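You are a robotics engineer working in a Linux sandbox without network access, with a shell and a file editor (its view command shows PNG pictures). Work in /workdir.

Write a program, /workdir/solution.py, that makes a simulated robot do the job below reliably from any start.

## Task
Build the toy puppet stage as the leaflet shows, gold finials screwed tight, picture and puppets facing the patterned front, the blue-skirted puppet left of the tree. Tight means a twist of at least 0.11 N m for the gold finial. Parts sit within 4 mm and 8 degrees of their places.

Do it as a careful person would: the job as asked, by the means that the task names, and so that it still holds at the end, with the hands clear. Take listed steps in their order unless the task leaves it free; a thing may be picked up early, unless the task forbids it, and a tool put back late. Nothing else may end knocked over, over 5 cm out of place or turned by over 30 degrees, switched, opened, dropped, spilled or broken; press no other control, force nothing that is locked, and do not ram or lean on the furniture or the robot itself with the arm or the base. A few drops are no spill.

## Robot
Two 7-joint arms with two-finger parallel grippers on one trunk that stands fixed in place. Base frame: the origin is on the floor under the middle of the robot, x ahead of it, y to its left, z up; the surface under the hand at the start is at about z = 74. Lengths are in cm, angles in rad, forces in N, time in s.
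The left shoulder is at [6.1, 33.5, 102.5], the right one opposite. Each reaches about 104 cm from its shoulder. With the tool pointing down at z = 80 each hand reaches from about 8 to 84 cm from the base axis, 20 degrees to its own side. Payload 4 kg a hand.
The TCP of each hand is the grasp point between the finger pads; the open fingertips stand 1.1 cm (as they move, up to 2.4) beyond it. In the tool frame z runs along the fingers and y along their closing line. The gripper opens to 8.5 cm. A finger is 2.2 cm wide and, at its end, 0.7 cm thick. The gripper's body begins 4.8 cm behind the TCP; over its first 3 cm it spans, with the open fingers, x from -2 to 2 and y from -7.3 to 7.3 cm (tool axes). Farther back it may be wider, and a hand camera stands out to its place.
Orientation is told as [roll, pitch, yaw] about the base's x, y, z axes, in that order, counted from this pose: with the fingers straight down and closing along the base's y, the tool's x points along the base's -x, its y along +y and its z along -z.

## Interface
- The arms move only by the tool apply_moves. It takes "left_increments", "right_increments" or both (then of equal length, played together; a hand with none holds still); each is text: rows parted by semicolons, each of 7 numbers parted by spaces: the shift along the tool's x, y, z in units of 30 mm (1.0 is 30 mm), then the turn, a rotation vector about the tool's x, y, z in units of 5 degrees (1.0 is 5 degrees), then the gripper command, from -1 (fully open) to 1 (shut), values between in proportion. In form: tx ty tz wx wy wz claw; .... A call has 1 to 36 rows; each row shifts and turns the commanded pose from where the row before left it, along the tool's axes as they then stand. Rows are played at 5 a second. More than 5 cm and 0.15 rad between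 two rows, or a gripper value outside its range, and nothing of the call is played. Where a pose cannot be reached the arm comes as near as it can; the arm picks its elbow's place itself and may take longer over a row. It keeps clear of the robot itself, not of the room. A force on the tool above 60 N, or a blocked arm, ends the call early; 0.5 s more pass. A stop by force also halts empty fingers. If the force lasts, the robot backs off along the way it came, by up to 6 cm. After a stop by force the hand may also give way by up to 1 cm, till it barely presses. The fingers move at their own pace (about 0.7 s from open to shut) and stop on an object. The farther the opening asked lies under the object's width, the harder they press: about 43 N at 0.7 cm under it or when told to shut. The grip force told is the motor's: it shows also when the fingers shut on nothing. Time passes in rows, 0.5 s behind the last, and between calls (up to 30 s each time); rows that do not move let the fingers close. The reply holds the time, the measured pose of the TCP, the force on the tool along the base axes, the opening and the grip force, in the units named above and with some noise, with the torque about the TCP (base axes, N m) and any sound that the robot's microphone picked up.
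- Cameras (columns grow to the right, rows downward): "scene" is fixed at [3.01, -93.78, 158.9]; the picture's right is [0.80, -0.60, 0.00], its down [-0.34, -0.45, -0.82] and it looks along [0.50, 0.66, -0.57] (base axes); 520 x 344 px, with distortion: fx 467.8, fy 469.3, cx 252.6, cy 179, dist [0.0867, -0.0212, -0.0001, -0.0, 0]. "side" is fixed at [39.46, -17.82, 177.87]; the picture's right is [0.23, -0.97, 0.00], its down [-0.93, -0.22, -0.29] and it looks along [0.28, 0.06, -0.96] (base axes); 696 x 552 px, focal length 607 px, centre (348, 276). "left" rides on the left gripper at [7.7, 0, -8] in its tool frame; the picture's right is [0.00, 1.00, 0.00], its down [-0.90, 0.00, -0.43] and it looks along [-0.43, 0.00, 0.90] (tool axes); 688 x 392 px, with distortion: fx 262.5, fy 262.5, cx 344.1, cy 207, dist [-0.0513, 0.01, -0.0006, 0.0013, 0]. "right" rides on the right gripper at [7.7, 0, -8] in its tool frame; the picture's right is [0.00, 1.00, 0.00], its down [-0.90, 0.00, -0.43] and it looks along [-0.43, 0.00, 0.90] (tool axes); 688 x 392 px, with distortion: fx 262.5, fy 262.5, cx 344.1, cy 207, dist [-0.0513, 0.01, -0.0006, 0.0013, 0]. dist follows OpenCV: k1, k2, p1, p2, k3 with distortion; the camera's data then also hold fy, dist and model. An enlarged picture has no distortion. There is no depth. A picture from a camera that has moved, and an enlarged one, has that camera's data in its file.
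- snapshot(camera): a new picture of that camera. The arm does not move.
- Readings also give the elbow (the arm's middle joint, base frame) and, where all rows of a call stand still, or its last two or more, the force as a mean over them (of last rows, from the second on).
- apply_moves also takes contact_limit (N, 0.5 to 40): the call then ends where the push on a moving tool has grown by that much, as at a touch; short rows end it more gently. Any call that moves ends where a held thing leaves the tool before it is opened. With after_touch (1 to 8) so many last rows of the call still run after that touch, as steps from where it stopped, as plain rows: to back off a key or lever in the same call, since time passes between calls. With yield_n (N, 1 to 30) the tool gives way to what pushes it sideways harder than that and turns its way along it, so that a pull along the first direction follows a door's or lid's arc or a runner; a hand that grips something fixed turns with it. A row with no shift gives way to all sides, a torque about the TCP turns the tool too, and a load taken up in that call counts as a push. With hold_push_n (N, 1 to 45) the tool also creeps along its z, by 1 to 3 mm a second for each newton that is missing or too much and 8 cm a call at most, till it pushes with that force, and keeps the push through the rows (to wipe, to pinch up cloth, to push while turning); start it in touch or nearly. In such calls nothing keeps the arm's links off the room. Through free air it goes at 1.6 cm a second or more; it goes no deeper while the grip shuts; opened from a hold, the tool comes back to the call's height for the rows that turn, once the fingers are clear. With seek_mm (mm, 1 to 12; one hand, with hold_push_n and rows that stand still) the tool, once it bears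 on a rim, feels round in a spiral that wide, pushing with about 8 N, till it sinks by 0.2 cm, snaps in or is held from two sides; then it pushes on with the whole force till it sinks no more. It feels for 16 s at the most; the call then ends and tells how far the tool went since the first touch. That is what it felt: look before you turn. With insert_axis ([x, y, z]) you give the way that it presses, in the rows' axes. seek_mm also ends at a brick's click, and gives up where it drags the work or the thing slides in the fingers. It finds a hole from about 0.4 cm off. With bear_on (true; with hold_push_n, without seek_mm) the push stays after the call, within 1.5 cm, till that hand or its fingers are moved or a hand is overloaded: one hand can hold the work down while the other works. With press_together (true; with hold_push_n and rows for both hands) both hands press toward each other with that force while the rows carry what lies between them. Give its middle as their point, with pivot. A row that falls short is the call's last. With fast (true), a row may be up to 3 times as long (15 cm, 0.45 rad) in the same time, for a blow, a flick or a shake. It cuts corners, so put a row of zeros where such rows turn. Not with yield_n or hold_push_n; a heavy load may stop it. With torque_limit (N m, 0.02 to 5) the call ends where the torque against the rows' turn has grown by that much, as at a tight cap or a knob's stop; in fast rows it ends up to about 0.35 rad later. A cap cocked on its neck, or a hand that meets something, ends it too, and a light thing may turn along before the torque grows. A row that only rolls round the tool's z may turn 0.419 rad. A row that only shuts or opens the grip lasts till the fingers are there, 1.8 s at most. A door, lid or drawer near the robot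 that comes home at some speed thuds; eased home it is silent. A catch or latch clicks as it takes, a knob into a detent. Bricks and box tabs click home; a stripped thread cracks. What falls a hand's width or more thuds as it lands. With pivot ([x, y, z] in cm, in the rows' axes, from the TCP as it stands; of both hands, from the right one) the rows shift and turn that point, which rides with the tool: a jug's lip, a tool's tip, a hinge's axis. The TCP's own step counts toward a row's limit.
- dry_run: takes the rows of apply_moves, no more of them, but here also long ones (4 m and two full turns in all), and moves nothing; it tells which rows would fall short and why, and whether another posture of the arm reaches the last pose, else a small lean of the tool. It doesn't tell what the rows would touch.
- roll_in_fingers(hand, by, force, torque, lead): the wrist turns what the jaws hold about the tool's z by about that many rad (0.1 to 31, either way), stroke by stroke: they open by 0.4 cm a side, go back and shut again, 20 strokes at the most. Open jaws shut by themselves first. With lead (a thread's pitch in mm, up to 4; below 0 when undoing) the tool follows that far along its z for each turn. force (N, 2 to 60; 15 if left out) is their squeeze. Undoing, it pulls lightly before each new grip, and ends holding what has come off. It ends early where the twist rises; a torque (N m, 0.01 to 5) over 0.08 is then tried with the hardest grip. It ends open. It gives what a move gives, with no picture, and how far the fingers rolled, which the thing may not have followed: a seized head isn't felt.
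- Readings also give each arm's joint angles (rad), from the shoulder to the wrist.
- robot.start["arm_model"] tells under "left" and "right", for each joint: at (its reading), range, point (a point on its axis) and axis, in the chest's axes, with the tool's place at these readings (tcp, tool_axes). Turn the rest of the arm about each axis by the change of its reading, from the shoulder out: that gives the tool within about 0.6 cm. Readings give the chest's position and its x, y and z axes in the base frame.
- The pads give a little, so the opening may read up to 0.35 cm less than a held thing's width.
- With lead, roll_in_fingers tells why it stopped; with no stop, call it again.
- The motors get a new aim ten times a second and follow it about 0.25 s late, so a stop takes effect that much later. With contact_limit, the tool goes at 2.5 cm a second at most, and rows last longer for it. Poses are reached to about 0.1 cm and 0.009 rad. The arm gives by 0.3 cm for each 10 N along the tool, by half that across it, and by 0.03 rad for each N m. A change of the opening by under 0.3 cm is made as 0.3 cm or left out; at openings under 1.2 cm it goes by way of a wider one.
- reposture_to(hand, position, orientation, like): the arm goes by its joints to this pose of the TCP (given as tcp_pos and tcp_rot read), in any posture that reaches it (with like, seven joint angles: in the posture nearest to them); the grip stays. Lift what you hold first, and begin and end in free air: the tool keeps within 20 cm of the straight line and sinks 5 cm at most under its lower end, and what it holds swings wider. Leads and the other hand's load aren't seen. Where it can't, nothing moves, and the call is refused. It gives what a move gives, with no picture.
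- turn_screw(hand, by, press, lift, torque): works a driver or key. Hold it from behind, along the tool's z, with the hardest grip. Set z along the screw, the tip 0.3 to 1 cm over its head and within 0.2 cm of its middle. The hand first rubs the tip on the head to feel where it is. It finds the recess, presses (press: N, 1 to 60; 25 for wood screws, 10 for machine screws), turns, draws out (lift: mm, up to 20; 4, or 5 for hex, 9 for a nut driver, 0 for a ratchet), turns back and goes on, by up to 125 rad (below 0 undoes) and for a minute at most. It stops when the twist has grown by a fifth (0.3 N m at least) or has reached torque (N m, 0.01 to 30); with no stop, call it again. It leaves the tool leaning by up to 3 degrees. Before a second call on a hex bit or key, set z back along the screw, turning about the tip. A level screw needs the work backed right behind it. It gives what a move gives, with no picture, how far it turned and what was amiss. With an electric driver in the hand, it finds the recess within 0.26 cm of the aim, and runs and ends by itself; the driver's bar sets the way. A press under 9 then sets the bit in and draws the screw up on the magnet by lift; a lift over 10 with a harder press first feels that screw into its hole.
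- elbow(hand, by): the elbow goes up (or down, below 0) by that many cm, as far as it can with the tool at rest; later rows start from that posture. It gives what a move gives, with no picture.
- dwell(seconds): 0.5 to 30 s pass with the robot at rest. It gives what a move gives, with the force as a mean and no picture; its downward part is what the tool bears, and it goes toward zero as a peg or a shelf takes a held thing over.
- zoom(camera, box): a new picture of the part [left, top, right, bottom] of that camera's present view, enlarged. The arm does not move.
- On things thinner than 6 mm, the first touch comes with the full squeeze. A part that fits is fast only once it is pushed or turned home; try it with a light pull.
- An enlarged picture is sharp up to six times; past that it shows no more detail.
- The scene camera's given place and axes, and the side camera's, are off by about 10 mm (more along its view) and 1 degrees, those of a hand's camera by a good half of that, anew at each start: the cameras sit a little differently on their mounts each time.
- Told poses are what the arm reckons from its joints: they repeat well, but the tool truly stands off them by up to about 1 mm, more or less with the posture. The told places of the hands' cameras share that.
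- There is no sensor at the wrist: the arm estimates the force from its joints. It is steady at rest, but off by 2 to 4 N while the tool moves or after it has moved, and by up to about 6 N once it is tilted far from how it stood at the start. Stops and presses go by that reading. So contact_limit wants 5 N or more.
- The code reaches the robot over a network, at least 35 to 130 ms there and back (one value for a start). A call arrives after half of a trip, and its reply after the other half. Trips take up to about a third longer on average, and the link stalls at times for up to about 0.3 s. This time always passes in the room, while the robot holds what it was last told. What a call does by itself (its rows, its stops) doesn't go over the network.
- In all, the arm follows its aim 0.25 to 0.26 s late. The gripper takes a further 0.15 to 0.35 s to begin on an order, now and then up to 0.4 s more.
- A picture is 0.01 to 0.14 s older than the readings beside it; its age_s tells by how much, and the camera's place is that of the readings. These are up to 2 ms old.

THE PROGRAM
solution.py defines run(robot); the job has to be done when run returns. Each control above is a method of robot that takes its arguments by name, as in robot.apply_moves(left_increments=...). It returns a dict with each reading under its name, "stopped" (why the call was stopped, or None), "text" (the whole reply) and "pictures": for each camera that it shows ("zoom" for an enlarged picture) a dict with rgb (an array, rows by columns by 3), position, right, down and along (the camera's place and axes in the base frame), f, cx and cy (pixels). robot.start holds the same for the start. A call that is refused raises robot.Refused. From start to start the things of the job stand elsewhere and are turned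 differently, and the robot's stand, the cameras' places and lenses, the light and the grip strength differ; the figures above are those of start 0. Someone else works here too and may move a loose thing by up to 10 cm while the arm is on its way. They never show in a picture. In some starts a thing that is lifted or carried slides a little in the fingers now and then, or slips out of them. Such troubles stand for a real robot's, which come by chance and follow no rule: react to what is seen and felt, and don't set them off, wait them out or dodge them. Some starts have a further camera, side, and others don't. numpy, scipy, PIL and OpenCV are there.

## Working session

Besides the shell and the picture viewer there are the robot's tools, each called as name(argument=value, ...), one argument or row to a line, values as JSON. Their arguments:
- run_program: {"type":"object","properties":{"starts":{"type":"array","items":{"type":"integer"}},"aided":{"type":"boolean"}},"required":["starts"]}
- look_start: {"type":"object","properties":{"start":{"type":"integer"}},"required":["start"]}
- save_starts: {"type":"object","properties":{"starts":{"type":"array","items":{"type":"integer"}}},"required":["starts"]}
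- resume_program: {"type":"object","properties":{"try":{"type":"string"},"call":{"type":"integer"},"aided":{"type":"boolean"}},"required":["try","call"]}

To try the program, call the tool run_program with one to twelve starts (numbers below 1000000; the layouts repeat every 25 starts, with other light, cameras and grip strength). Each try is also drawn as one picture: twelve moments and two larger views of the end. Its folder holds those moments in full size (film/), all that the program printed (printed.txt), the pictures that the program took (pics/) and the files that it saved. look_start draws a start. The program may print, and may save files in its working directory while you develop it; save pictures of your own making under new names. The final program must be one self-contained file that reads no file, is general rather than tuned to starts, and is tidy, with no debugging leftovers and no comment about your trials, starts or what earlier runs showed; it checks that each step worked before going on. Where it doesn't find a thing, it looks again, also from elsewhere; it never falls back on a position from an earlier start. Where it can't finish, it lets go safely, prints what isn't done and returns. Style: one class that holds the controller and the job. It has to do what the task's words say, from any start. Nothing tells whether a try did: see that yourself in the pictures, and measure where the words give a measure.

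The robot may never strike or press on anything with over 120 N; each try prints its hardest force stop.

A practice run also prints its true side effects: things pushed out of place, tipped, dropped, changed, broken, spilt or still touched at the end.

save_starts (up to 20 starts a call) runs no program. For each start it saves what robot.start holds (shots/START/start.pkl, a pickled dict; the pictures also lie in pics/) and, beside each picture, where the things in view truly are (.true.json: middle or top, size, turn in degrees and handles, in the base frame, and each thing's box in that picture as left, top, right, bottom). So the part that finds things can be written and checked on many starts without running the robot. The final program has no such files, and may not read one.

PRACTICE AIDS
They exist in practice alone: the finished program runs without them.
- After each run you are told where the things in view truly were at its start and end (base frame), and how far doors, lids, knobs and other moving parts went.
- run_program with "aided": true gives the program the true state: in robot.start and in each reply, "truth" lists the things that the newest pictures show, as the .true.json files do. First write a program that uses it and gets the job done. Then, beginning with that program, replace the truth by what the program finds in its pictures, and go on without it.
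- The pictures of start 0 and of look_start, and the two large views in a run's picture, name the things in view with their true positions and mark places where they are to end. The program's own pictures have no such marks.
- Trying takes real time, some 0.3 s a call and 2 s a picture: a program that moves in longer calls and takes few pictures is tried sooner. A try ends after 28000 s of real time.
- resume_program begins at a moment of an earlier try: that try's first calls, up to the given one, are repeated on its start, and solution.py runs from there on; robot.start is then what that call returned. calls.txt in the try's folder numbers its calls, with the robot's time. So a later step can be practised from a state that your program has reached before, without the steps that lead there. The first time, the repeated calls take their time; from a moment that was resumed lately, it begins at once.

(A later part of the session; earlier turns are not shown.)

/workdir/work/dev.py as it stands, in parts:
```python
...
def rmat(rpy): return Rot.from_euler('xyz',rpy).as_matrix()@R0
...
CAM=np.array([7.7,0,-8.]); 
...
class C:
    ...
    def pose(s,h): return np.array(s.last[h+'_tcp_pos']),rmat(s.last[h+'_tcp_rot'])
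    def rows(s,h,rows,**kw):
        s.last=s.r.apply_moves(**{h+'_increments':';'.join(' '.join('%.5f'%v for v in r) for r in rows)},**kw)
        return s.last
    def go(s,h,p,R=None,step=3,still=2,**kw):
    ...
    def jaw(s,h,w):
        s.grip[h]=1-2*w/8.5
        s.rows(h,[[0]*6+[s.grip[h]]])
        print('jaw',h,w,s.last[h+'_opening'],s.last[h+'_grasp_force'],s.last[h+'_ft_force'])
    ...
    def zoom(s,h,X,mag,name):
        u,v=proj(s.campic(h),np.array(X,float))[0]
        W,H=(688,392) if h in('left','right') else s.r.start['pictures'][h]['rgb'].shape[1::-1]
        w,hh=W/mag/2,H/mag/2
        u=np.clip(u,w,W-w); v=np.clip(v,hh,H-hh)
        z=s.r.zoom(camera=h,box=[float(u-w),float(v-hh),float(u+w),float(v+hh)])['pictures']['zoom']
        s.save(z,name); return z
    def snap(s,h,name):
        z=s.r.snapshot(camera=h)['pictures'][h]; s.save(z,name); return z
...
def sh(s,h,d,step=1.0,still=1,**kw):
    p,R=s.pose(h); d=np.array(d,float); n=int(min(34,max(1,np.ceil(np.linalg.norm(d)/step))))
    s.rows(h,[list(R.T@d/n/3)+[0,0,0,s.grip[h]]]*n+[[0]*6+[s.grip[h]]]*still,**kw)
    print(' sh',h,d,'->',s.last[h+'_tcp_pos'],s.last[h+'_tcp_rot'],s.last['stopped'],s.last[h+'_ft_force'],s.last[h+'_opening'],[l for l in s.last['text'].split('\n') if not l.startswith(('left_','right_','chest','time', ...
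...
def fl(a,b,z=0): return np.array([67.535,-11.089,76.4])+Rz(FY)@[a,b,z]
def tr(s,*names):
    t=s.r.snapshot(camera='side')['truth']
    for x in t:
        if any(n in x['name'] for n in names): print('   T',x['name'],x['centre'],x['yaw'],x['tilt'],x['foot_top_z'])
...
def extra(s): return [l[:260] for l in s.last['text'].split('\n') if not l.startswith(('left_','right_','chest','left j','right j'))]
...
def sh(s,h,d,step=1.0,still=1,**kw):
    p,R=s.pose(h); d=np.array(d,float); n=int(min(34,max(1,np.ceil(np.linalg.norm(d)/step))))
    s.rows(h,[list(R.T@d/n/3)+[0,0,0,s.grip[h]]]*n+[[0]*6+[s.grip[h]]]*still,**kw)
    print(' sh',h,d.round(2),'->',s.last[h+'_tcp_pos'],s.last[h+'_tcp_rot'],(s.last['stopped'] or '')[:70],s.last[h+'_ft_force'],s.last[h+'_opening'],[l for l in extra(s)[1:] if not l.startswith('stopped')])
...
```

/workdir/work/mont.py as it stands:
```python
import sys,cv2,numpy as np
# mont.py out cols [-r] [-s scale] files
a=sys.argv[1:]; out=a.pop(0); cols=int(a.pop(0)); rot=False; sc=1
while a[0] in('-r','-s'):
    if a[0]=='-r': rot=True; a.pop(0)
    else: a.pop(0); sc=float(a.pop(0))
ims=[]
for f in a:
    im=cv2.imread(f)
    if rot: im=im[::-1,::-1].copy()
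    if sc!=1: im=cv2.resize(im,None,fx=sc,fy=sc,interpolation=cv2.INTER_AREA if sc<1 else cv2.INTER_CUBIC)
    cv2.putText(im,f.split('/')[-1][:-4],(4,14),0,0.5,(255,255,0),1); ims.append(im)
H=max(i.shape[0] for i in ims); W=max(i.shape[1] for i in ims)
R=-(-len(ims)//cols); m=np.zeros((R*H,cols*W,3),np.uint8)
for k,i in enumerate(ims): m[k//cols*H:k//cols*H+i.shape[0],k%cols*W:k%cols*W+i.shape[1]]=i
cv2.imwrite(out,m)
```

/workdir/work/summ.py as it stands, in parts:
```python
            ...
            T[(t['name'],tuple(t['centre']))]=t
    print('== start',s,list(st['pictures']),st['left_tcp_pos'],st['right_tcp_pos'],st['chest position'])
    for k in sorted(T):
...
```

```bash
cd /workdir; cat work/arm.py; cat solution.py; cat runs/011_start0/calls.txt | tail -30
```

```text
import numpy as np,pickle
from scipy.spatial.transform import Rotation as Rot
import cv2
def rod(v): return cv2.Rodrigues(np.asarray(v,float))[0]
def log(R): return Rot.from_matrix(R).as_rotvec()
class Arm:
    def __init__(s,start,h):
        m=start['arm_model'][h]; s.at=np.array(m['at']); s.lo,s.hi=np.array(m['range']).T
        s.pt=np.array(m['point'])+start['chest position']; s.ax=np.array(m['axis']); s.ax/=np.linalg.norm(s.ax,axis=1)[:,None]
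        s.tcp=np.array(m['tcp'])+start['chest position']; s.R=Rot.from_matrix(np.array(m['tool_axes']).T).as_matrix()
    def fk(s,q):
        R=np.eye(3); t=np.zeros(3); P=[];A=[]
        for i in range(7):
            P.append(R@s.pt[i]+t); A.append(R@s.ax[i]); r=rod(s.ax[i]*(q[i]-s.at[i]))
            t=t+R@(s.pt[i]-r@s.pt[i]); R=R@r
        p=R@s.tcp+t; P=np.array(P);A=np.array(A)
        return p,R@s.R,np.vstack([np.cross(A,p-P).T,A.T*30]),P
    def track(s,q,p1,R1,n=30,W=np.ones(7)):
        q=np.array(q); p0,R0,_,_=s.fk(q); rv=log(R1@R0.T)
        for k in range(1,n+3):
            a=min(1,k/n); p,R,J,_=s.fk(q); e=np.r_[p0+(p1-p0)*a-p,30*log(rod(rv*a)@R0@R.T)]
            Jw=J*W; q=q+W*(Jw.T@np.linalg.solve(Jw@Jw.T+np.eye(6)*.1,e))
        return q
if __name__=='__main__':
    from dev import rmat
    st=pickle.load(open('/workdir/shots/0/start.pkl','rb')); a=Arm(st,'right')
    np.set_printoptions(precision=3,suppress=True)
    seq=[[0.134, 0.859, -0.719, 1.028, 0.529, 1.419, 2.398],[0.093, 0.909, -0.707, 0.958, 0.543, 1.431, 2.482],[0.134, 0.581, -0.571, 1.74, 0.84, 0.723, 1.974],[0.168, 1.023, -0.548, 0.7, 0.363, 1.529, 1.836],[0.293, 1.014, -0.36, 0.66, 0.311, 1.499, 1.063],[0.164, 0.824, -0.288, 1.054, 0.124, 1.11, 0.45],[0.534, 0.602, 0.14, 1.543, 0.164, 0.611, -0.543],[1.21, 0.679, 0.853, 2.086, 0.304, -0.124, -0.972]]
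    for q0,q1 in [(a.at,[0.063, 0.583, -0.649, 1.356, 0.794, 1.026, 2.1])]+list(zip(seq,seq[1:])):
        p,R,_,_=a.fk(q1); print(p,np.array(q1),a.track(q0,p,R)-q1)
    a=Arm(st,'left')
    seq=[a.at,[-0.513, 0.239, -0.59, 1.517, 0.133, 1.428, 3.061],[0.593, 1.038, -0.478, 0.618, 0.52, 1.447, 2.267],[0.393, 0.684, -0.469, 1.618, 0.836, 0.527, 2.29],[0.796, 1.164, -0.258, 0.408, 0.536, 1.529, 1.74]]
    for q0,q1 in zip(seq,seq[1:]):
        p,R,_,_=a.fk(q1); print(p,np.array(q1),a.track(q0,p,R)-q1)
    print(a.fk(np.zeros(7))[:2],a.fk(np.zeros(7))[3])
def postures(s,p,R):
    _,R0,J,P=s.fk(np.zeros(7)); sg=np.sign([J[5,0],J[4,1],J[5,2],J[4,3],J[5,4],J[4,5],J[5,6]])
    S=P[1]; l1=P[3,2]-P[1,2]; l2=P[5,2]-P[3,2]; W=p-R[:,2]*(s.fk(np.zeros(7))[0][2]-P[5,2]); d=np.linalg.norm(W-S)
    if d>l1+l2-.3: return []
    n=(W-S)/d; a=(l1*l1-l2*l2+d*d)/2/d; up=np.array([0,0,1.])-n*n[2]; up/=np.linalg.norm(up); out=[]
    for psi in np.radians(np.arange(-100,101,10)):
        E=S+a*n+np.sqrt(l1*l1-a*a)*(rod(n*psi)@up); z=(E-S)/l1; f=(W-E)/l2; y=np.cross(z,f); y/=np.linalg.norm(y)
        A=np.c_[np.cross(y,z),y,z]; B=np.c_[np.cross(y,f),y,f]
        sh=Rot.from_matrix(A).as_euler('ZYZ'); w=Rot.from_matrix(B.T@R@R0.T).as_euler('ZYZ')
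        for ww in(w,w*[1,-1,1]+[np.pi,0,np.pi]):
            q=np.r_[sh,np.arccos(z@f),ww]*sg; q=(q+np.pi)%(2*np.pi)-np.pi
            out.append((q,psi))
    return out
Arm.postures=postures
def best(s,h,p,R):
    c=[]
    for q,psi in s.postures(p,R):
        m=np.minimum(q-s.lo,s.hi-q); m[3]+=.3
        psi0=-.4 if h=='left' else .4
        c.append((np.sum(np.maximum(0,.6-m)**2)*10+(psi-psi0)**2+(abs(q[4])>1.7)*.3,q,m.min()))
    c.sort(key=lambda t:t[0]); return c[0][1] if c and c[0][2]>0 else None
Arm.best=best
import sys,os,time; sys.path.insert(0,'/workdir/work')
from dev import *
def run(robot):
    c=C(robot); hgt=9.78
    R=rmat([0,-0.8,FY]); H=fl(4.2,-12.5,hgt)-[.14,0,0]
    for k in range(6):
        c.go('left',H+[0,0,2.1],R)
        c.sh('left',[0,0,-2.6],step=.15,contact_limit=5); 
        if c.pose('left')[0][2]<H[2]+.3: break
        c.sh('left',[0,0,.5])
    c.jaw('left',4); c.go('left',c.pose('left')[0]-R[:,2]*8); c.go('left',[58,10,98],R); 
    P=np.array([60.1,14.7,76.55]); R=rmat([0,0,0]); c.go('left',P+[0,0,8],R); c.go('left',P,R,step=1.5); c.jaw('left',0); c.sh('left',[0,0,8],step=1)
    c.go('left',[62,-4,86],R); c.sh('left',[0,0,-6]); c.sh('left',[0,0,-1.3],step=.15,contact_limit=5); c.jaw('left',4.5); P=c.pose('left')[0]; c.sh('left',[0,0,15],step=3)
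    c.go('left',[50,25,105],R); c.tr('post','finial','floor')
    R=rmat([0,0,-np.pi/2]); c.jaw('right',4.5); c.go('right',[55,-20,102],R); c.go('right',P+[0,0,15],R); c.go('right',P+[0,0,5],R); c.go('right',P,R,step=1); c.jaw('right',0); c.sh('right',[0,0,8],step=1)
    c.go('right',[60,-15,100],R);  S=fl(4.2,-12.5,17.8); c.go('right',S+[0,0,2.55+1],R);c.go('right',S+[0,0,2.55+.5],R); print(c.last['right_joint angles'])
    c.zoom('right',S+[0,0,1],3,'own')
    c.rview('left',S,30,-1.0,-.75); c.zoom('left',S+[0,0,.5],6,'obs'); c.tr('post','finial','floor')
12 43.4 s apply_moves
13 47.9 s apply_moves
14 49.1 s apply_moves
15 50.7 s apply_moves
16 54.0 s apply_moves
17 56.9 s apply_moves
18 59.1 s apply_moves
19 60.4 s apply_moves
20 62.8 s apply_moves
21 65.1 s apply_moves
22 67.1 s apply_moves
23 69.7 s apply_moves
24 71.0 s apply_moves
25 72.8 s apply_moves
26 76.1 s apply_moves
27 76.2 s snapshot
28 77.5 s apply_moves
29 79.7 s apply_moves
30 82.1 s apply_moves
31 83.8 s apply_moves
32 85.8 s apply_moves
33 87.4 s apply_moves
34 89.8 s apply_moves
35 92.0 s apply_moves
36 93.9 s apply_moves
37 95.1 s apply_moves
38 95.1 s zoom
39 110.1 s reposture_to
40 110.2 s zoom
41 110.2 s snapshot
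```

View /workdir/start0/pics/000_scene.png

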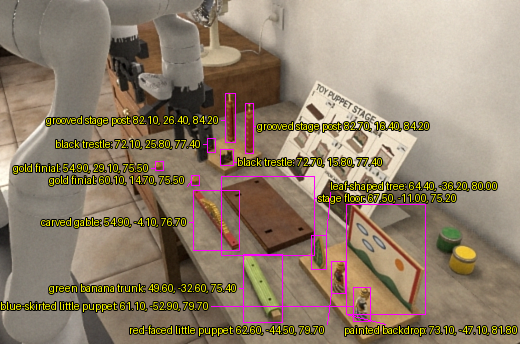

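View /workdir/start0/pics/000_side.png

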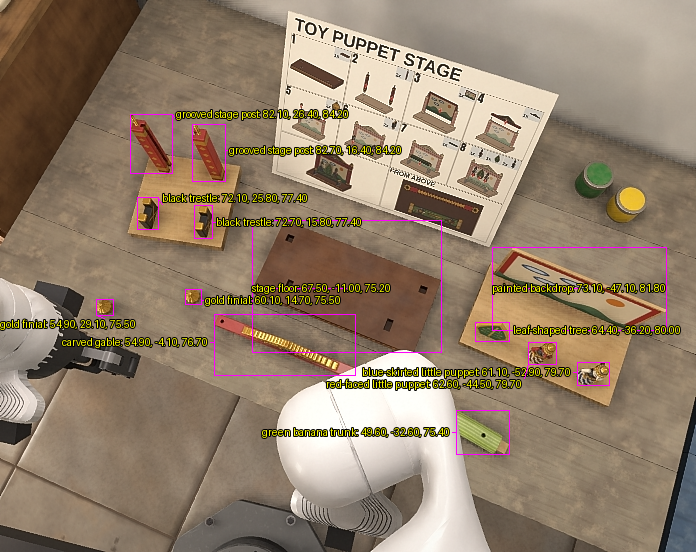

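View /workdir/runs/011_start0/obs.png

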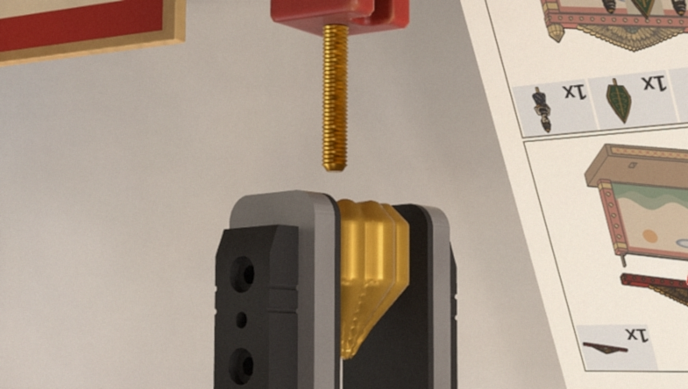

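```bash
cd /workdir; cat work/summ.txt | head -60; ls shots/0 shots/0/*; cat shots/0/pics/*side.true.json | head -c 5000
```

```text
== start 0 ['scene', 'right', 'left', 'side'] [43.98, 13.25, 109.42] [42.06, -18.55, 109.44] [0.0, -0.0, 102.48]
    black trestle                [72.1, 25.8, 77.4] [1.4, 4.4, 5.9] -86.0 0 [74.5, 80.4] 
    black trestle                [72.7, 15.8, 77.4] [1.4, 4.4, 5.9] -86.0 0 [74.5, 80.4] 
    blue-skirted little puppet   [61.1, -52.9, 79.7] [3.5, 3.0, 10.6] -101.0 0 [74.4, 85.0] 
    carved gable                 [54.9, -4.1, 76.7] [27.4, 2.0, 5.4] -99.0 0 [74.0, 79.4] 
    gold finial                  [54.9, 29.1, 75.5] [2.6, 2.6, 2.9] -133.0 0 [74.0, 76.9] 
    gold finial                  [60.1, 14.7, 75.5] [2.6, 2.6, 2.9] -102.0 0 [74.0, 76.9] 
    green banana trunk           [49.6, -32.6, 75.4] [19.8, 3.3, 2.8] -107.0 0 [74.0, 76.8] 
    grooved stage post           [82.1, 26.4, 84.2] [2.0, 2.0, 19.5] -86.0 0 [74.5, 94.0] 
    grooved stage post           [82.7, 16.4, 84.2] [2.0, 2.0, 19.5] 94.0 0 [74.5, 94.0] 
    leaf-shaped tree             [64.4, -36.2, 80.0] [5.6, 0.6, 11.2] -101.0 0 [74.4, 85.6] 
    painted backdrop             [73.1, -47.1, 81.8] [24.1, 0.5, 14.8] -101.0 0 [74.4, 89.2] 
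    red-faced little puppet      [62.6, -44.5, 79.7] [3.5, 2.8, 10.6] -101.0 0 [74.4, 85.0] 
    stage floor                  [67.5, -11.0, 75.2] [29.6, 14.0, 2.4] -99.0 0 [74.0, 76.4] 
== start 1 ['scene', 'right', 'left', 'side'] [50.5, 20.12, 102.74] [47.41, -26.53, 105.64] [0.01, -0.01, 102.48]
    black trestle                [69.6, 13.4, 77.4] [1.4, 4.4, 5.9] -119.0 0 [74.5, 80.4] 
    black trestle                [74.4, 22.1, 77.4] [1.4, 4.4, 5.9] -119.0 0 [74.5, 80.4] 
    blue-skirted little puppet   [57.0, -51.1, 79.7] [3.5, 3.0, 10.6] -92.0 0 [74.4, 85.0] 
    carved gable                 [56.1, -4.7, 76.7] [27.4, 2.0, 5.4] -106.0 0 [74.0, 79.4] 
    figure holder                [62.0, -43.3, 75.1] [26.0, 15.5, 2.2] -92.0 0 [74.0, 76.2] 
    gold finial                  [56.5, 21.8, 75.5] [2.6, 2.6, 2.9] -81.0 0 [74.0, 76.9] 
    gold finial                  [67.6, 27.5, 75.5] [2.6, 2.6, 2.9] -78.0 0 [74.0, 76.9] 
    green banana trunk           [47.4, -32.0, 75.4] [19.8, 3.3, 2.8] -102.0 0 [74.0, 76.8] 
    grooved stage post           [78.3, 8.5, 84.2] [2.0, 2.0, 19.5] 61.0 0 [74.5, 94.0] 
    grooved stage post           [83.2, 17.2, 84.2] [2.0, 2.0, 19.5] -119.0 0 [74.5, 94.0] 
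    leaf-shaped tree             [57.7, -34.1, 80.0] [5.6, 0.6, 11.2] -92.0 0 [74.4, 85.6] 
    painted backdrop             [68.0, -43.5, 81.8] [24.1, 0.5, 14.8] -92.0 0 [74.4, 89.2] 
    post holder                  [75.9, 15.5, 75.1] [17.0, 16.0, 2.2] -119.0 0 [74.0, 76.2] 
    red-faced little puppet      [57.3, -42.6, 79.7] [3.5, 2.8, 10.6] -92.0 0 [74.4, 85.0] 
    stage floor                  [67.5, -11.0, 75.2] [29.6, 14.0, 2.4] -99.0 0 [74.0, 76.4] 
== start 2 ['scene', 'right', 'left', 'side'] [43.56, 14.7, 105.02] [42.06, -18.64, 108.39] [0.0, 0.0, 102.49]
    black trestle                [70.7, 13.8, 77.4] [1.4, 4.4, 5.9] -104.0 0 [74.5, 80.4] 
    black trestle                [73.1, 23.5, 77.4] [1.4, 4.4, 5.9] -104.0 0 [74.5, 80.4] 
    blue-skirted little puppet   [58.6, -53.5, 79.7] [3.5, 3.0, 10.6] -102.0 0 [74.4, 85.0] 
    carved gable                 [52.7, -5.1, 76.7] [27.4, 2.0, 5.4] -99.0 0 [74.0, 79.4] 
    gold finial                  [54.9, 23.7, 75.5] [2.6, 2.6, 2.9] -93.0 0 [74.0, 76.9] 
    gold finial                  [61.9, 26.4, 75.5] [2.6, 2.6, 2.9] -77.0 0 [74.0, 76.9] 
    green banana trunk           [47.5, -32.6, 75.4] [19.8, 3.3, 2.8] -107.0 0 [74.0, 76.8] 
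    grooved stage post           [80.3, 11.3, 84.2] [2.0, 2.0, 19.5] 76.0 0 [74.5, 94.0] 
    grooved stage post           [82.8, 21.0, 84.2] [2.0, 2.0, 19.5] -104.0 0 [74.5, 94.0] 
    leaf-shaped tree             [62.1, -36.8, 80.0] [5.6, 0.6, 11.2] -102.0 0 [74.4, 85.6] 
    painted backdrop             [70.7, -47.9, 81.8] [24.1, 0.5, 14.8] -102.0 0 [74.4, 89.2] 
    post holder                  [76.3, 17.5, 75.1] [17.0, 16.0, 2.2] -104.0 0 [74.0, 76.2] 
    red-faced little puppet      [60.3, -45.1, 79.7] [3.5, 2.8, 10.6] -102.0 0 [74.4, 85.0] 
    stage floor                  [67.5, -11.0, 75.2] [29.6, 14.0, 2.4] -99.0 0 [74.0, 76.4] 
== start 3 ['scene', 'right', 'left', 'side'] [32.2, 56.06, 107.28] [49.19, -23.09, 99.49] [0.0, -0.01, 102.47]
    black trestle                [70.4, 26.1, 77.4] [1.4, 4.4, 5.9] -74.0 0 [74.5, 80.4] 
    black trestle                [73.2, 16.5, 77.4] [1.4, 4.4, 5.9] -74.0 0 [74.5, 80.4] 
    blue-skirted little puppet   [62.8, -55.2, 79.7] [3.5, 3.0, 10.6] -89.0 0 [74.4, 85.0] 
    carved gable                 [59.6, 0.3, 76.7] [27.4, 2.0, 5.4] -117.0 0 [74.0, 79.4] 
    figure holder                [67.4, -47.1, 75.1] [26.0, 15.5, 2.2] -89.0 0 [74.0, 76.2] 
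    gold finial                  [55.3, 25.4, 75.5] [2.6, 2.6, 2.9] -66.0 0 [74.0, 76.9] 
    gold finial                  [57.1, 13.1, 75.5] [2.6, 2.6, 2.9] -127.0 0 [74.0, 76.9] 
    green banana trunk           [48.4, -30.2, 75.4] [19.8, 3.3, 2.8] -100.0 0 [74.0, 76.8] 
    grooved stage post           [80.1, 28.9, 84.2] [2.0, 2.0, 19.5] -74.0 0 [74.5, 94.0] 
    grooved stage post           [82.8, 19.3, 84.2] [2.0, 2.0, 19.5] 106.0 0 [74.5, 94.0] 
    leaf-shaped tree             [62.5, -38.2, 80.0] [5.6, 0.6, 11.2] -89.0 0 [74.4, 85.6] 
    painted backdrop             [73.3, -47.1, 81.8] [24.1, 0.5, 14.8] -89.0 0 [74.4, 89.2] 
    red-faced little puppet      [62.6, -46.7, 79.7] [3.5, 2.8, 10.6] -89.0 0 [74.4, 85.0] 
    stage floor                  [67.5, -11.0, 75.2] [29.6, 14.0, 2.4] -99.0 0 [74.0, 76.4] 
shots/0/start.pkl

shots/0:
pics
start.pkl

shots/0/pics:
000_left.json
000_left.png
000_left.true.json
000_right.json
000_right.png
000_right.true.json
000_scene.json
000_scene.png
000_scene.true.json
000_side.json
000_side.png
000_side.true.json
{"time_s": 0.0, "things": [{"name": "stage floor", "centre": [67.5, -11.0, 75.2], "size": [29.6, 14.0, 2.4], "yaw": -99.0, "tilt": 0, "foot_top_z": [74.0, 76.4], "box": [252, 220, 441, 352]}, {"name": "grooved stage post", "centre": [82.1, 26.4, 84.2], "size": [2.0, 2.0, 19.5], "yaw": -86.0, "tilt": 0, "foot_top_z": [74.5, 94.0], "box": [130, 114, 172, 173]}, {"name": "black trestle", "centre": [72.1, 25.8, 77.4], "size": [1.4, 4.4, 5.9], "yaw": -86.0, "tilt": 0, "foot_top_z": [74.5, 80.4], "box": [137, 197, 158, 229]}, {"name": "grooved stage post", "centre": [82.7, 16.4, 84.2], "size": [2.0, 2.0, 19.5], "yaw": 94.0, "tilt": 0, "foot_top_z": [74.5, 94.0], "box": [192, 124, 225, 181]}, {"name": "black trestle", "centre":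 [72.7, 15.8, 77.4], "size": [1.4, 4.4, 5.9], "yaw": -86.0, "tilt": 0, "foot_top_z": [74.5, 80.4], "box": [194, 205, 212, 238]}, {"name": "painted backdrop", "centre": [73.1, -47.1, 81.8], "size": [24.1, 0.5, 14.8], "yaw": -101.0, "tilt": 0, "foot_top_z": [74.4, 89.2], "box": [492, 247, 666, 330]}, {"name": "carved gable", "centre": [54.9, -4.1, 76.7], "size": [27.4, 2.0, 5.4], "yaw": -99.0, "tilt": 0, "foot_top_z": [74.0, 79.4], "box": [214, 314, 355, 375]}, {"name": "green banana trunk", "centre": [49.6, -32.6, 75.4], "size": [19.8, 3.3, 2.8], "yaw": -107.0, "tilt": 0, "foot_top_z": [74.0, 76.8], "box": [456, 410, 509, 454]}, {"name": "blue-skirted little puppet", "centre": [61.1, -52.9, 79.7], "size": [3.5, 3.0, 10.6], "yaw": -101.0, "tilt": 0, "foot_top_z": [74.4, 85.0], "box": [577, 362, 609, 385]}, {"name": "leaf-shaped tree", "centre": [64.4, -36.2, 80.0], "size": [5.6, 0.6, 11.2], "yaw": -101.0, "tilt": 0, "foot_top_z": [74.4, 85.6], "box": [475, 322, 509, 341]}, {"name": "red-faced little puppet", "centre": [62.6, -44.5, 79.7], "size": [3.5, 2.8, 10.6], "yaw": -101.0, "tilt": 0, "foot_top_z": [74.4, 85.0], "box": [528, 342, 556, 364]}, {"name": "gold finial", "centre": [54.9, 29.1, 75.5], "size": [2.6, 2.6, 2.9], "yaw": -133.0, "tilt": 0, "foot_top_z": [74.0, 76.9], "box": [96, 299, 113, 315]}, {"name": "gold finial", "centre": [60.1, 14.7, 75.5], "size": [2.6, 2.6, 2.9], "yaw": -102.0, "tilt": 0, "foot_top_z": [74.0, 76.9], "box": [185, 289, 201, 304]}]}
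```

```bash
cd /workdir; cat > solution.py <<'EOF'
import sys,os,time; sys.path.insert(0,'/workdir/work')
from dev import *
def run(robot):
    c=C(robot); S=fl(4.2,-12.5,17.8)
    def rep(r): c.last=r; print('ROLL',r['time'],r['right_tcp_pos'],r['right_tcp_rot'],r['right_ft_force'],r['right_torque'],r['right_opening'],extra(c))
    print(c.pose('right')[0],c.last['right_ft_force'],c.last['right_torque'])
    c.sh('right',[0,0,-1.5],step=.1,contact_limit=5)
    c.zoom('left',S+[0,0,.5],6,'o1'); c.tr('post','finial','floor')
    rep(robot.roll_in_fingers(hand='right',by=6.28,force=15,torque=.16,lead=1.0))
    c.zoom('left',S+[0,0,.5],6,'o2'); c.tr('post','finial','floor')
    rep(robot.roll_in_fingers(hand='right',by=12.56,force=15,torque=.16,lead=1.0))
    c.zoom('left',S+[0,0,.5],6,'o3'); c.tr('post','finial','floor')
EOF
```

```text
(no output)
```

resume_program(
  try="011_start0",
  call=41,
  aided=true,
)

```text
start 0: the program ran to its end; ended at 197 s after 9 calls; force stops 0; side effects: none; picture: runs/012_start0/film.png
truly, at the start (base frame, cm): stage floor middle [67.5, -11.0, 75.2], turned -99.0 degrees; grooved stage post middle [82.1, 26.4, 84.2], turned -86.0 degrees; black trestle middle [72.1, 25.8, 77.4], turned -86.0 degrees; grooved stage post middle [82.7, 16.4, 84.2], turned 94.0 degrees; black trestle middle [72.7, 15.8, 77.4], turned -86.0 degrees; painted backdrop middle [73.1, -47.1, 81.8], turned -101.0 degrees; carved gable middle [54.9, -4.1, 76.7], turned -99.0 degrees; green banana trunk middle [49.6, -32.6, 75.4], turned -107.0 degrees; blue-skirted little puppet middle [61.1, -52.9, 79.7], turned -101.0 degrees; leaf-shaped tree middle [64.4, -36.2, 80.0], turned -101.0 degrees; red-faced little puppet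 middle [62.6, -44.5, 79.7], turned -101.0 degrees; gold finial middle [54.9, 29.1, 75.5], turned -133.0 degrees; gold finial middle [60.1, 14.7, 75.5], turned -102.0 degrees
truly, at the end (base frame, cm): stage floor middle [67.6, -11.0, 75.2], turned -99.0 degrees; grooved stage post middle [82.1, 26.4, 84.2], turned -86.0 degrees; black trestle middle [72.1, 25.8, 77.4], turned -86.0 degrees; grooved stage post middle [69.7, -24.0, 84.4], turned 77.0 degrees; black trestle middle [72.7, 15.8, 77.4], turned -86.0 degrees; painted backdrop middle [73.1, -47.1, 81.8], turned -101.0 degrees; carved gable middle [54.9, -4.1, 76.7], turned -99.0 degrees; green banana trunk middle [49.6, -32.6, 75.4], turned -107.0 degrees; blue-skirted little puppet middle [61.1, -52.9, 79.7], turned -101.0 degrees; leaf-shaped tree middle [64.4, -36.2, 80.0], turned -101.0 degrees; red-faced little puppet middle [62.6, -44.5, 79.7], turned -101.0 degrees; gold finial middle [54.9, 29.1, 75.5], turned -133.0 degrees; gold finial middle [69.7, -24.1, 94.7], turned -98.0 degrees; stage leaflet middle [92.9, -14.6, 87.3], turned -98.0 degrees; figure holder middle [67.2, -45.9, 75.1], turned -101.0 degrees; green paint tin middle [96.6, -50.2, 76.5], turned -99.0 degrees
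[ 69.72 -24.06  97.25] [0.0, -0.6, 1.0] [-0.09, 0.07, -0.06]
 sh right [ 0.   0.  -1.5] -> [69.71, -24.09, 95.9] [-0.005, 0.0, -1.567]  [-1.3, -0.4, 4.2] 2.49 []
   T stage floor [67.6, -11.0, 75.2] -99.0 0 [74.0, 76.4]
   T grooved stage post [82.1, 26.4, 84.2] -86.0 0 [74.5, 94.0]
   T grooved stage post [69.7, -24.0, 84.4] 81.0 0 [74.7, 94.2]
   T gold finial [54.9, 29.1, 75.5] -133.0 0 [74.0, 76.9]
   T gold finial [69.7, -24.1, 94.9] -101.0 0 [93.5, 96.4]
ROLL 136.8 [69.63, -24.11, 95.87] [0.0, 0.002, 1.569] [0.0, -1.0, 1.7] [-0.03, -0.03, -0.09] 3.8 ['time: 136.8', 'fingers rolled: 6.283', 'strokes: 3']
   T stage floor [67.6, -11.0, 75.2] -99.0 0 [74.0, 76.4]
   T grooved stage post [82.1, 26.4, 84.2] -86.0 0 [74.5, 94.0]
   T grooved stage post [69.7, -24.0, 84.4] 77.0 0 [74.7, 94.2]
   T gold finial [54.9, 29.1, 75.5] -133.0 0 [74.0, 76.9]
   T gold finial [69.7, -24.1, 94.8] -100.0 0 [93.4, 96.3]
ROLL 196.8 [69.55, -24.02, 95.87] [0.016, -0.002, 1.569] [-0.8, -1.2, 1.3] [-0.04, 0.06, -0.06] 3.71 ['time: 196.8', 'fingers rolled: 12.566', 'strokes: 5']
   T stage floor [67.6, -11.0, 75.2] -99.0 0 [74.0, 76.4]
   T grooved stage post [82.1, 26.4, 84.2] -86.0 0 [74.5, 94.0]
   T grooved stage post [69.7, -24.0, 84.4] 77.0 0 [74.7, 94.2]
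   T gold finial [54.9, 29.1, 75.5] -133.0 0 [74.0, 76.9]
   T gold finial [69.7, -24.1, 94.7] -98.0 0 [93.2, 96.1]
```

```bash
cd /workdir; python work/mont.py work/m.png 3 -r runs/012_start0/o1.png runs/012_start0/o2.png runs/012_start0/o3.png; cat runs/012_start0/calls.txt | tail -9
```

```text
42 114.0 s apply_moves
43 114.1 s zoom
44 114.2 s snapshot
45 136.8 s roll_in_fingers
46 136.9 s zoom
47 137.0 s snapshot
48 196.8 s roll_in_fingers
49 196.8 s zoom
50 196.9 s snapshot
```

View /workdir/work/m.png

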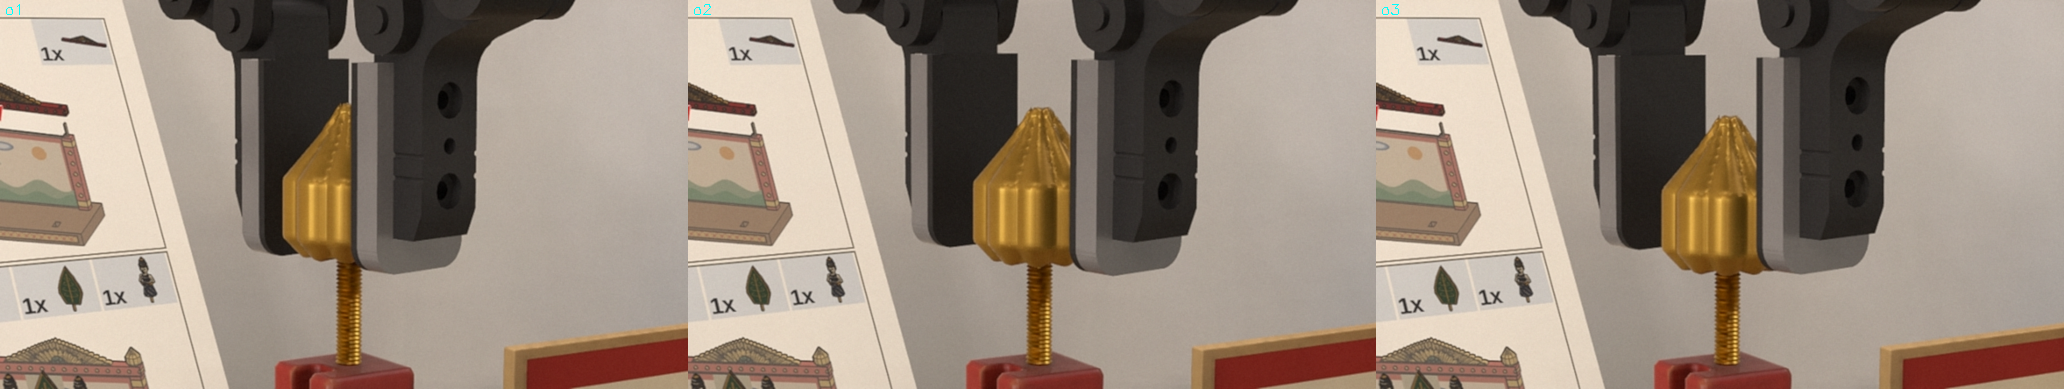

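```bash
cd /workdir; cat > solution.py <<'EOF'
import sys,os,time; sys.path.insert(0,'/workdir/work')
from dev import *
def run(robot):
    c=C(robot); S=fl(4.2,-12.5,17.8); t0=time.time()
    def rep(r): c.last=r; print('ROLL',round(time.time()-t0),r['time'],r['right_tcp_pos'],r['right_tcp_rot'],r['right_ft_force'],r['right_torque'],r['right_opening'],r['right_joint angles'][6],extra(c))
    c.grip['right']=1-2*3.8/8.5
    c.sh('right',[0,0,-.3])
    rep(robot.roll_in_fingers(hand='right',by=25,force=15,torque=.16,lead=0.8))
    c.zoom('left',S+[0,0,-.5],6,'o1'); c.tr('post','finial','floor')
EOF
```

```text
(no output)
```

resume_program(
  try="012_start0",
  call=50,
  aided=true,
)

```text
start 0: the program ran to its end; ended at 259 s after 4 calls; force stops 0; side effects: none; picture: runs/013_start0/film.png
truly, at the start (base frame, cm): stage floor middle [67.5, -11.0, 75.2], turned -99.0 degrees; grooved stage post middle [82.1, 26.4, 84.2], turned -86.0 degrees; black trestle middle [72.1, 25.8, 77.4], turned -86.0 degrees; grooved stage post middle [82.7, 16.4, 84.2], turned 94.0 degrees; black trestle middle [72.7, 15.8, 77.4], turned -86.0 degrees; painted backdrop middle [73.1, -47.1, 81.8], turned -101.0 degrees; carved gable middle [54.9, -4.1, 76.7], turned -99.0 degrees; green banana trunk middle [49.6, -32.6, 75.4], turned -107.0 degrees; blue-skirted little puppet middle [61.1, -52.9, 79.7], turned -101.0 degrees; leaf-shaped tree middle [64.4, -36.2, 80.0], turned -101.0 degrees; red-faced little puppet middle [62.6, -44.5, 79.7], turned -101.0 degrees; gold finial middle [54.9, 29.1, 75.5], turned -133.0 degrees; gold finial middle [60.1, 14.7, 75.5], turned -102.0 degrees
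truly, at the end (base frame, cm): stage floor middle [67.5, -11.0, 75.2], turned -99.0 degrees; grooved stage post middle [82.1, 26.4, 84.2], turned -86.0 degrees; black trestle middle [72.1, 25.8, 77.4], turned -86.0 degrees; grooved stage post middle [69.6, -24.0, 84.4], turned 78.0 degrees; black trestle middle [72.7, 15.8, 77.4], turned -86.0 degrees; painted backdrop middle [73.1, -47.1, 81.8], turned -101.0 degrees; carved gable middle [54.9, -4.1, 76.7], turned -99.0 degrees; green banana trunk middle [49.6, -32.6, 75.4], turned -107.0 degrees; blue-skirted little puppet middle [61.1, -52.9, 79.7], turned -101.0 degrees; leaf-shaped tree middle [64.4, -36.2, 80.0], turned -101.0 degrees; red-faced little puppet middle [62.6, -44.5, 79.7], turned -101.0 degrees; gold finial middle [54.9, 29.1, 75.5], turned -133.0 degrees; gold finial middle [69.6, -24.1, 94.5], turned -166.0 degrees; stage leaflet middle [92.9, -14.6, 87.3], turned -98.0 degrees; figure holder middle [67.2, -45.9, 75.1], turned -101.0 degrees; green paint tin middle [96.6, -50.2, 76.5], turned -99.0 degrees
 sh right [ 0.   0.  -0.3] -> [69.59, -24.02, 95.56] [0.014, -0.002, 1.569]  [-0.9, -1.2, 2.2] 3.71 []
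ROLL 74 259.2 [69.83, -24.09, 95.59] [-0.002, 0.004, 0.342] [-0.1, -1.2, 0.2] [0.01, 0.06, 0.08] 3.8 -2.772 ['time: 259.2', 'fingers rolled: 13.788', 'strokes: 5']
   T stage floor [67.5, -11.0, 75.2] -99.0 0 [74.0, 76.4]
   T grooved stage post [82.1, 26.4, 84.2] -86.0 0 [74.5, 94.0]
   T grooved stage post [69.6, -24.0, 84.4] 78.0 0 [74.7, 94.2]
   T gold finial [54.9, 29.1, 75.5] -133.0 0 [74.0, 76.9]
   T gold finial [69.6, -24.1, 94.5] -166.0 0 [93.1, 96.0]
```

```bash
cd /workdir; cat > solution.py <<'EOF'
import sys,os,time; sys.path.insert(0,'/workdir/work')
from dev import *
def run(robot):
    c=C(robot); S=fl(4.2,-12.5,17.8); t0=time.time()
    def rep(r): c.last=r; print('ROLL',round(time.time()-t0),r['time'],r['right_tcp_pos'],r['right_tcp_rot'],r['right_ft_force'],r['right_torque'],r['right_opening'],r['right_joint angles'][6],extra(c))
    c.grip['right']=1-2*3.8/8.5
    for i in range(3):
        c.sh('right',[0,0,-.15])
        rep(robot.roll_in_fingers(hand='right',by=25,force=15,torque=.16,lead=0.8))
        c.tr('finial','floor')
        if len(extra(c))>3: break
    c.zoom('left',S+[0,0,-.5],6,'o1'); 
EOF
```

```text
(no output)
```

resume_program(
  try="013_start0",
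  call=54,
  aided=true,
)

```text
start 0: the program ran to its end; ended at 300 s after 4 calls; force stops 0; side effects: none; picture: runs/014_start0/film.png
truly, at the start (base frame, cm): stage floor middle [67.5, -11.0, 75.2], turned -99.0 degrees; grooved stage post middle [82.1, 26.4, 84.2], turned -86.0 degrees; black trestle middle [72.1, 25.8, 77.4], turned -86.0 degrees; grooved stage post middle [82.7, 16.4, 84.2], turned 94.0 degrees; black trestle middle [72.7, 15.8, 77.4], turned -86.0 degrees; painted backdrop middle [73.1, -47.1, 81.8], turned -101.0 degrees; carved gable middle [54.9, -4.1, 76.7], turned -99.0 degrees; green banana trunk middle [49.6, -32.6, 75.4], turned -107.0 degrees; blue-skirted little puppet middle [61.1, -52.9, 79.7], turned -101.0 degrees; leaf-shaped tree middle [64.4, -36.2, 80.0], turned -101.0 degrees; red-faced little puppet middle [62.6, -44.5, 79.7], turned -101.0 degrees; gold finial middle [54.9, 29.1, 75.5], turned -133.0 degrees; gold finial middle [60.1, 14.7, 75.5], turned -102.0 degrees
truly, at the end (base frame, cm): stage floor middle [67.5, -11.0, 75.2], turned -99.0 degrees; grooved stage post middle [82.1, 26.4, 84.2], turned -86.0 degrees; black trestle middle [72.1, 25.8, 77.4], turned -86.0 degrees; grooved stage post middle [69.6, -24.0, 84.4], turned 78.0 degrees; black trestle middle [72.7, 15.8, 77.4], turned -86.0 degrees; painted backdrop middle [73.1, -47.1, 81.8], turned -101.0 degrees; carved gable middle [54.9, -4.1, 76.7], turned -99.0 degrees; green banana trunk middle [49.6, -32.6, 75.4], turned -107.0 degrees; blue-skirted little puppet middle [61.1, -52.9, 79.7], turned -101.0 degrees; leaf-shaped tree middle [64.4, -36.2, 80.0], turned -101.0 degrees; red-faced little puppet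 middle [62.6, -44.5, 79.7], turned -101.0 degrees; gold finial middle [54.9, 29.1, 75.5], turned -133.0 degrees; gold finial middle [69.6, -24.1, 94.4], turned -104.0 degrees; stage leaflet middle [92.9, -14.6, 87.3], turned -98.0 degrees; figure holder middle [67.2, -45.9, 75.1], turned -101.0 degrees; green paint tin middle [96.6, -50.2, 76.5], turned -99.0 degrees
 sh right [ 0.    0.   -0.15] -> [69.83, -24.1, 95.44] [-0.002, 0.004, 0.342]  [0.0, -1.2, 0.4] 3.8 []
ROLL 34 299.6 [69.71, -24.0, 95.37] [-0.003, 0.002, 2.309] [0.8, -0.6, 0.2] [-0.15, 0.26, -0.04] 3.77 -0.922 ['time: 299.6', 'fingers rolled: 5.166', 'strokes: 4', 'stopped: the twist at the wrist rose to the torque asked for']
   T stage floor [67.5, -11.0, 75.2] -99.0 0 [74.0, 76.4]
   T gold finial [54.9, 29.1, 75.5] -133.0 0 [74.0, 76.9]
   T gold finial [69.6, -24.1, 94.4] -104.0 0 [93.0, 95.9]
```

```bash
cd /workdir; cat > solution.py <<'EOF'
import sys,os,time; sys.path.insert(0,'/workdir/work')
from dev import *
def run(robot):
    c=C(robot); S=fl(4.2,-12.5,17.8); t0=time.time()
    c.jaw('right',0); c.rows('right',[[0]*6+[1]]*3); print(c.last['right_torque'],c.last['right_ft_force'])
    def st():
        t={x['name']+str(int(x['centre'][2]>90 or x['centre'][1]<-5)):x for x in robot.snapshot(camera='side')['truth']}
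        return [(t[n]['centre'][:2],t[n]['yaw'],t[n]['tilt']) for n in('gold finial1','grooved stage post1','stage floor1')]
    for i in range(14):
        c.rows('right',[[0,0,0,0,0,.5,1]]*2+[[0]*6+[1]]*3)
        print(round(np.degrees(c.last['right_tcp_rot'][2]),1),c.last['right_torque'],c.last['right_ft_force'],c.last['right_opening'],extra(c)[1:],st())
EOF
```

```text
(no output)
```

resume_program(
  try="014_start0",
  call=58,
  aided=true,
)

```text
start 0: the program ran to its end; ended at 325 s after 30 calls; force stops 0; side effects: stage finial1 is still touched; picture: runs/015_start0/film.png
truly, at the start (base frame, cm): stage floor middle [67.5, -11.0, 75.2], turned -99.0 degrees; grooved stage post middle [82.1, 26.4, 84.2], turned -86.0 degrees; black trestle middle [72.1, 25.8, 77.4], turned -86.0 degrees; grooved stage post middle [82.7, 16.4, 84.2], turned 94.0 degrees; black trestle middle [72.7, 15.8, 77.4], turned -86.0 degrees; painted backdrop middle [73.1, -47.1, 81.8], turned -101.0 degrees; carved gable middle [54.9, -4.1, 76.7], turned -99.0 degrees; green banana trunk middle [49.6, -32.6, 75.4], turned -107.0 degrees; blue-skirted little puppet middle [61.1, -52.9, 79.7], turned -101.0 degrees; leaf-shaped tree middle [64.4, -36.2, 80.0], turned -101.0 degrees; red-faced little puppet middle [62.6, -44.5, 79.7], turned -101.0 degrees; gold finial middle [54.9, 29.1, 75.5], turned -133.0 degrees; gold finial middle [60.1, 14.7, 75.5], turned -102.0 degrees
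truly, at the end (base frame, cm): stage floor middle [67.5, -11.0, 75.2], turned -99.0 degrees; grooved stage post middle [82.1, 26.4, 84.2], turned -86.0 degrees; black trestle middle [72.1, 25.8, 77.4], turned -86.0 degrees; grooved stage post middle [69.6, -24.0, 84.5], turned 74.0 degrees; black trestle middle [72.7, 15.8, 77.4], turned -86.0 degrees; painted backdrop middle [73.1, -47.1, 81.8], turned -101.0 degrees; carved gable middle [54.9, -4.1, 76.7], turned -99.0 degrees; green banana trunk middle [49.6, -32.6, 75.4], turned -107.0 degrees; blue-skirted little puppet middle [61.1, -52.9, 79.7], turned -101.0 degrees; leaf-shaped tree middle [64.4, -36.2, 80.0], turned -101.0 degrees; red-faced little puppet middle [62.6, -44.5, 79.7], turned -101.0 degrees; gold finial middle [54.9, 29.1, 75.5], turned -133.0 degrees; gold finial middle [69.6, -24.1, 94.4], turned -108.0 degrees; stage leaflet middle [92.9, -14.6, 87.3], turned -98.0 degrees; figure holder middle [67.2, -45.9, 75.1], turned -101.0 degrees; green paint tin middle [96.6, -50.2, 76.5], turned -99.0 degrees
jaw right 0 2.49 43.2 [0.9, -0.6, 0.2]
[-0.14, 0.26, -0.05] [0.8, -0.5, 0.3]
127.7 [-0.34, 0.21, 0.27] [0.4, -0.8, 0.9] 2.49 [] [([69.7, -24.0], -108.0, 0), ([69.7, -24.0], 74.0, 0), ([67.5, -11.0], -99.0, 0)]
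123.2 [-0.41, 0.13, 0.36] [0.3, -0.5, 1.4] 2.52 [] [([69.6, -24.0], -109.0, 0), ([69.6, -24.0], 73.0, 0), ([67.5, -11.0], -99.0, 0)]
118.1 [-0.32, 0.15, 0.32] [-0.5, -0.6, 1.0] 2.55 [] [([69.6, -24.0], -108.0, 0), ([69.6, -24.0], 74.0, 0), ([67.5, -11.0], -99.0, 0)]
112.6 [-0.29, 0.08, 0.18] [-0.5, -0.6, 1.3] 2.52 [] [([69.7, -24.1], -107.0, 0), ([69.7, -24.0], 75.0, 0), ([67.5, -11.0], -99.0, 0)]
107.6 [-0.23, 0.09, 0.14] [-1.3, -0.5, 1.1] 2.52 [] [([69.6, -24.1], -107.0, 0), ([69.6, -24.0], 74.0, 0), ([67.5, -11.0], -99.0, 0)]
103.2 [-0.15, -0.2, 0.31] [-1.2, -0.4, 1.5] 2.52 [] [([69.7, -24.1], -108.0, 0), ([69.7, -24.0], 73.0, 0), ([67.5, -11.0], -99.0, 0)]
98.2 [-0.14, -0.14, 0.31] [-0.7, -0.8, 1.3] 2.52 [] [([69.6, -24.1], -109.0, 0), ([69.6, -24.0], 73.0, 0), ([67.5, -11.0], -99.0, 0)]
93.0 [0.02, -0.2, 0.12] [-1.1, -1.1, 0.6] 2.55 [] [([69.6, -24.1], -108.0, 0), ([69.6, -24.0], 74.0, 0), ([67.5, -11.0], -99.0, 0)]
87.8 [-0.09, -0.13, 0.17] [-1.4, -1.2, 0.7] 2.52 [] [([69.6, -24.1], -107.0, 0), ([69.6, -24.0], 75.0, 0), ([67.5, -11.0], -99.0, 0)]
83.1 [-0.18, -0.19, 0.11] [-1.4, -1.3, 0.8] 2.49 [] [([69.6, -24.1], -108.0, 0), ([69.6, -24.0], 74.0, 0), ([67.5, -11.0], -99.0, 0)]
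77.9 [-0.21, -0.2, 0.16] [-1.5, -0.9, 0.6] 2.52 [] [([69.6, -24.1], -109.0, 0), ([69.6, -24.0], 73.0, 0), ([67.5, -11.0], -99.0, 0)]
72.9 [-0.25, -0.04, 0.22] [-0.9, -0.5, 1.1] 2.55 [] [([69.6, -24.1], -108.0, 0), ([69.6, -24.0], 74.0, 0), ([67.5, -11.0], -99.0, 0)]
67.9 [-0.17, 0.03, 0.19] [-1.3, 0.0, 0.5] 2.52 [] [([69.6, -24.1], -108.0, 0), ([69.6, -24.0], 74.0, 0), ([67.5, -11.0], -99.0, 0)]
63.0 [-0.27, -0.06, 0.17] [-1.2, 0.3, 1.0] 2.52 [] [([69.6, -24.1], -108.0, 0), ([69.6, -24.0], 74.0, 0), ([67.5, -11.0], -99.0, 0)]
```

```bash
cd /workdir; cat > solution.py <<'EOF'
import sys,os,time,json; sys.path.insert(0,'/workdir/work')
from dev import *
def run(robot):
    c=C(robot); t0=time.time(); import io,contextlib
    T={}
    for t in robot.start['truth']: T.setdefault(t['name'],[]).append(t)
    with contextlib.redirect_stdout(io.StringIO()):
        R=rmat([0,-.3,0])
        for h,y in(('right',-35),('left',15)): c.go(h,np.array([38,y,120])-R@CAM,R,step=4.5)
        for h in('left','right'): c.snap(h,'s_'+h)
        for n,h,m in(('grooved stage post','left',2.2),('gold finial','left',6),('black trestle','left',6),('red-faced little puppet','right',2.2),('green banana trunk','right',2.5),('carved gable','left',2)):
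            if n in T: c.zoom(h,T[n][0]['centre'],m,'z_'+n.split()[-1])
    json.dump(robot.start['truth'],open('truth.json','w'))
    print('wall',round(t0)%10000,round(time.time())%10000,c.last['time'],os.getpid())
EOF
```

```text
(no output)
```

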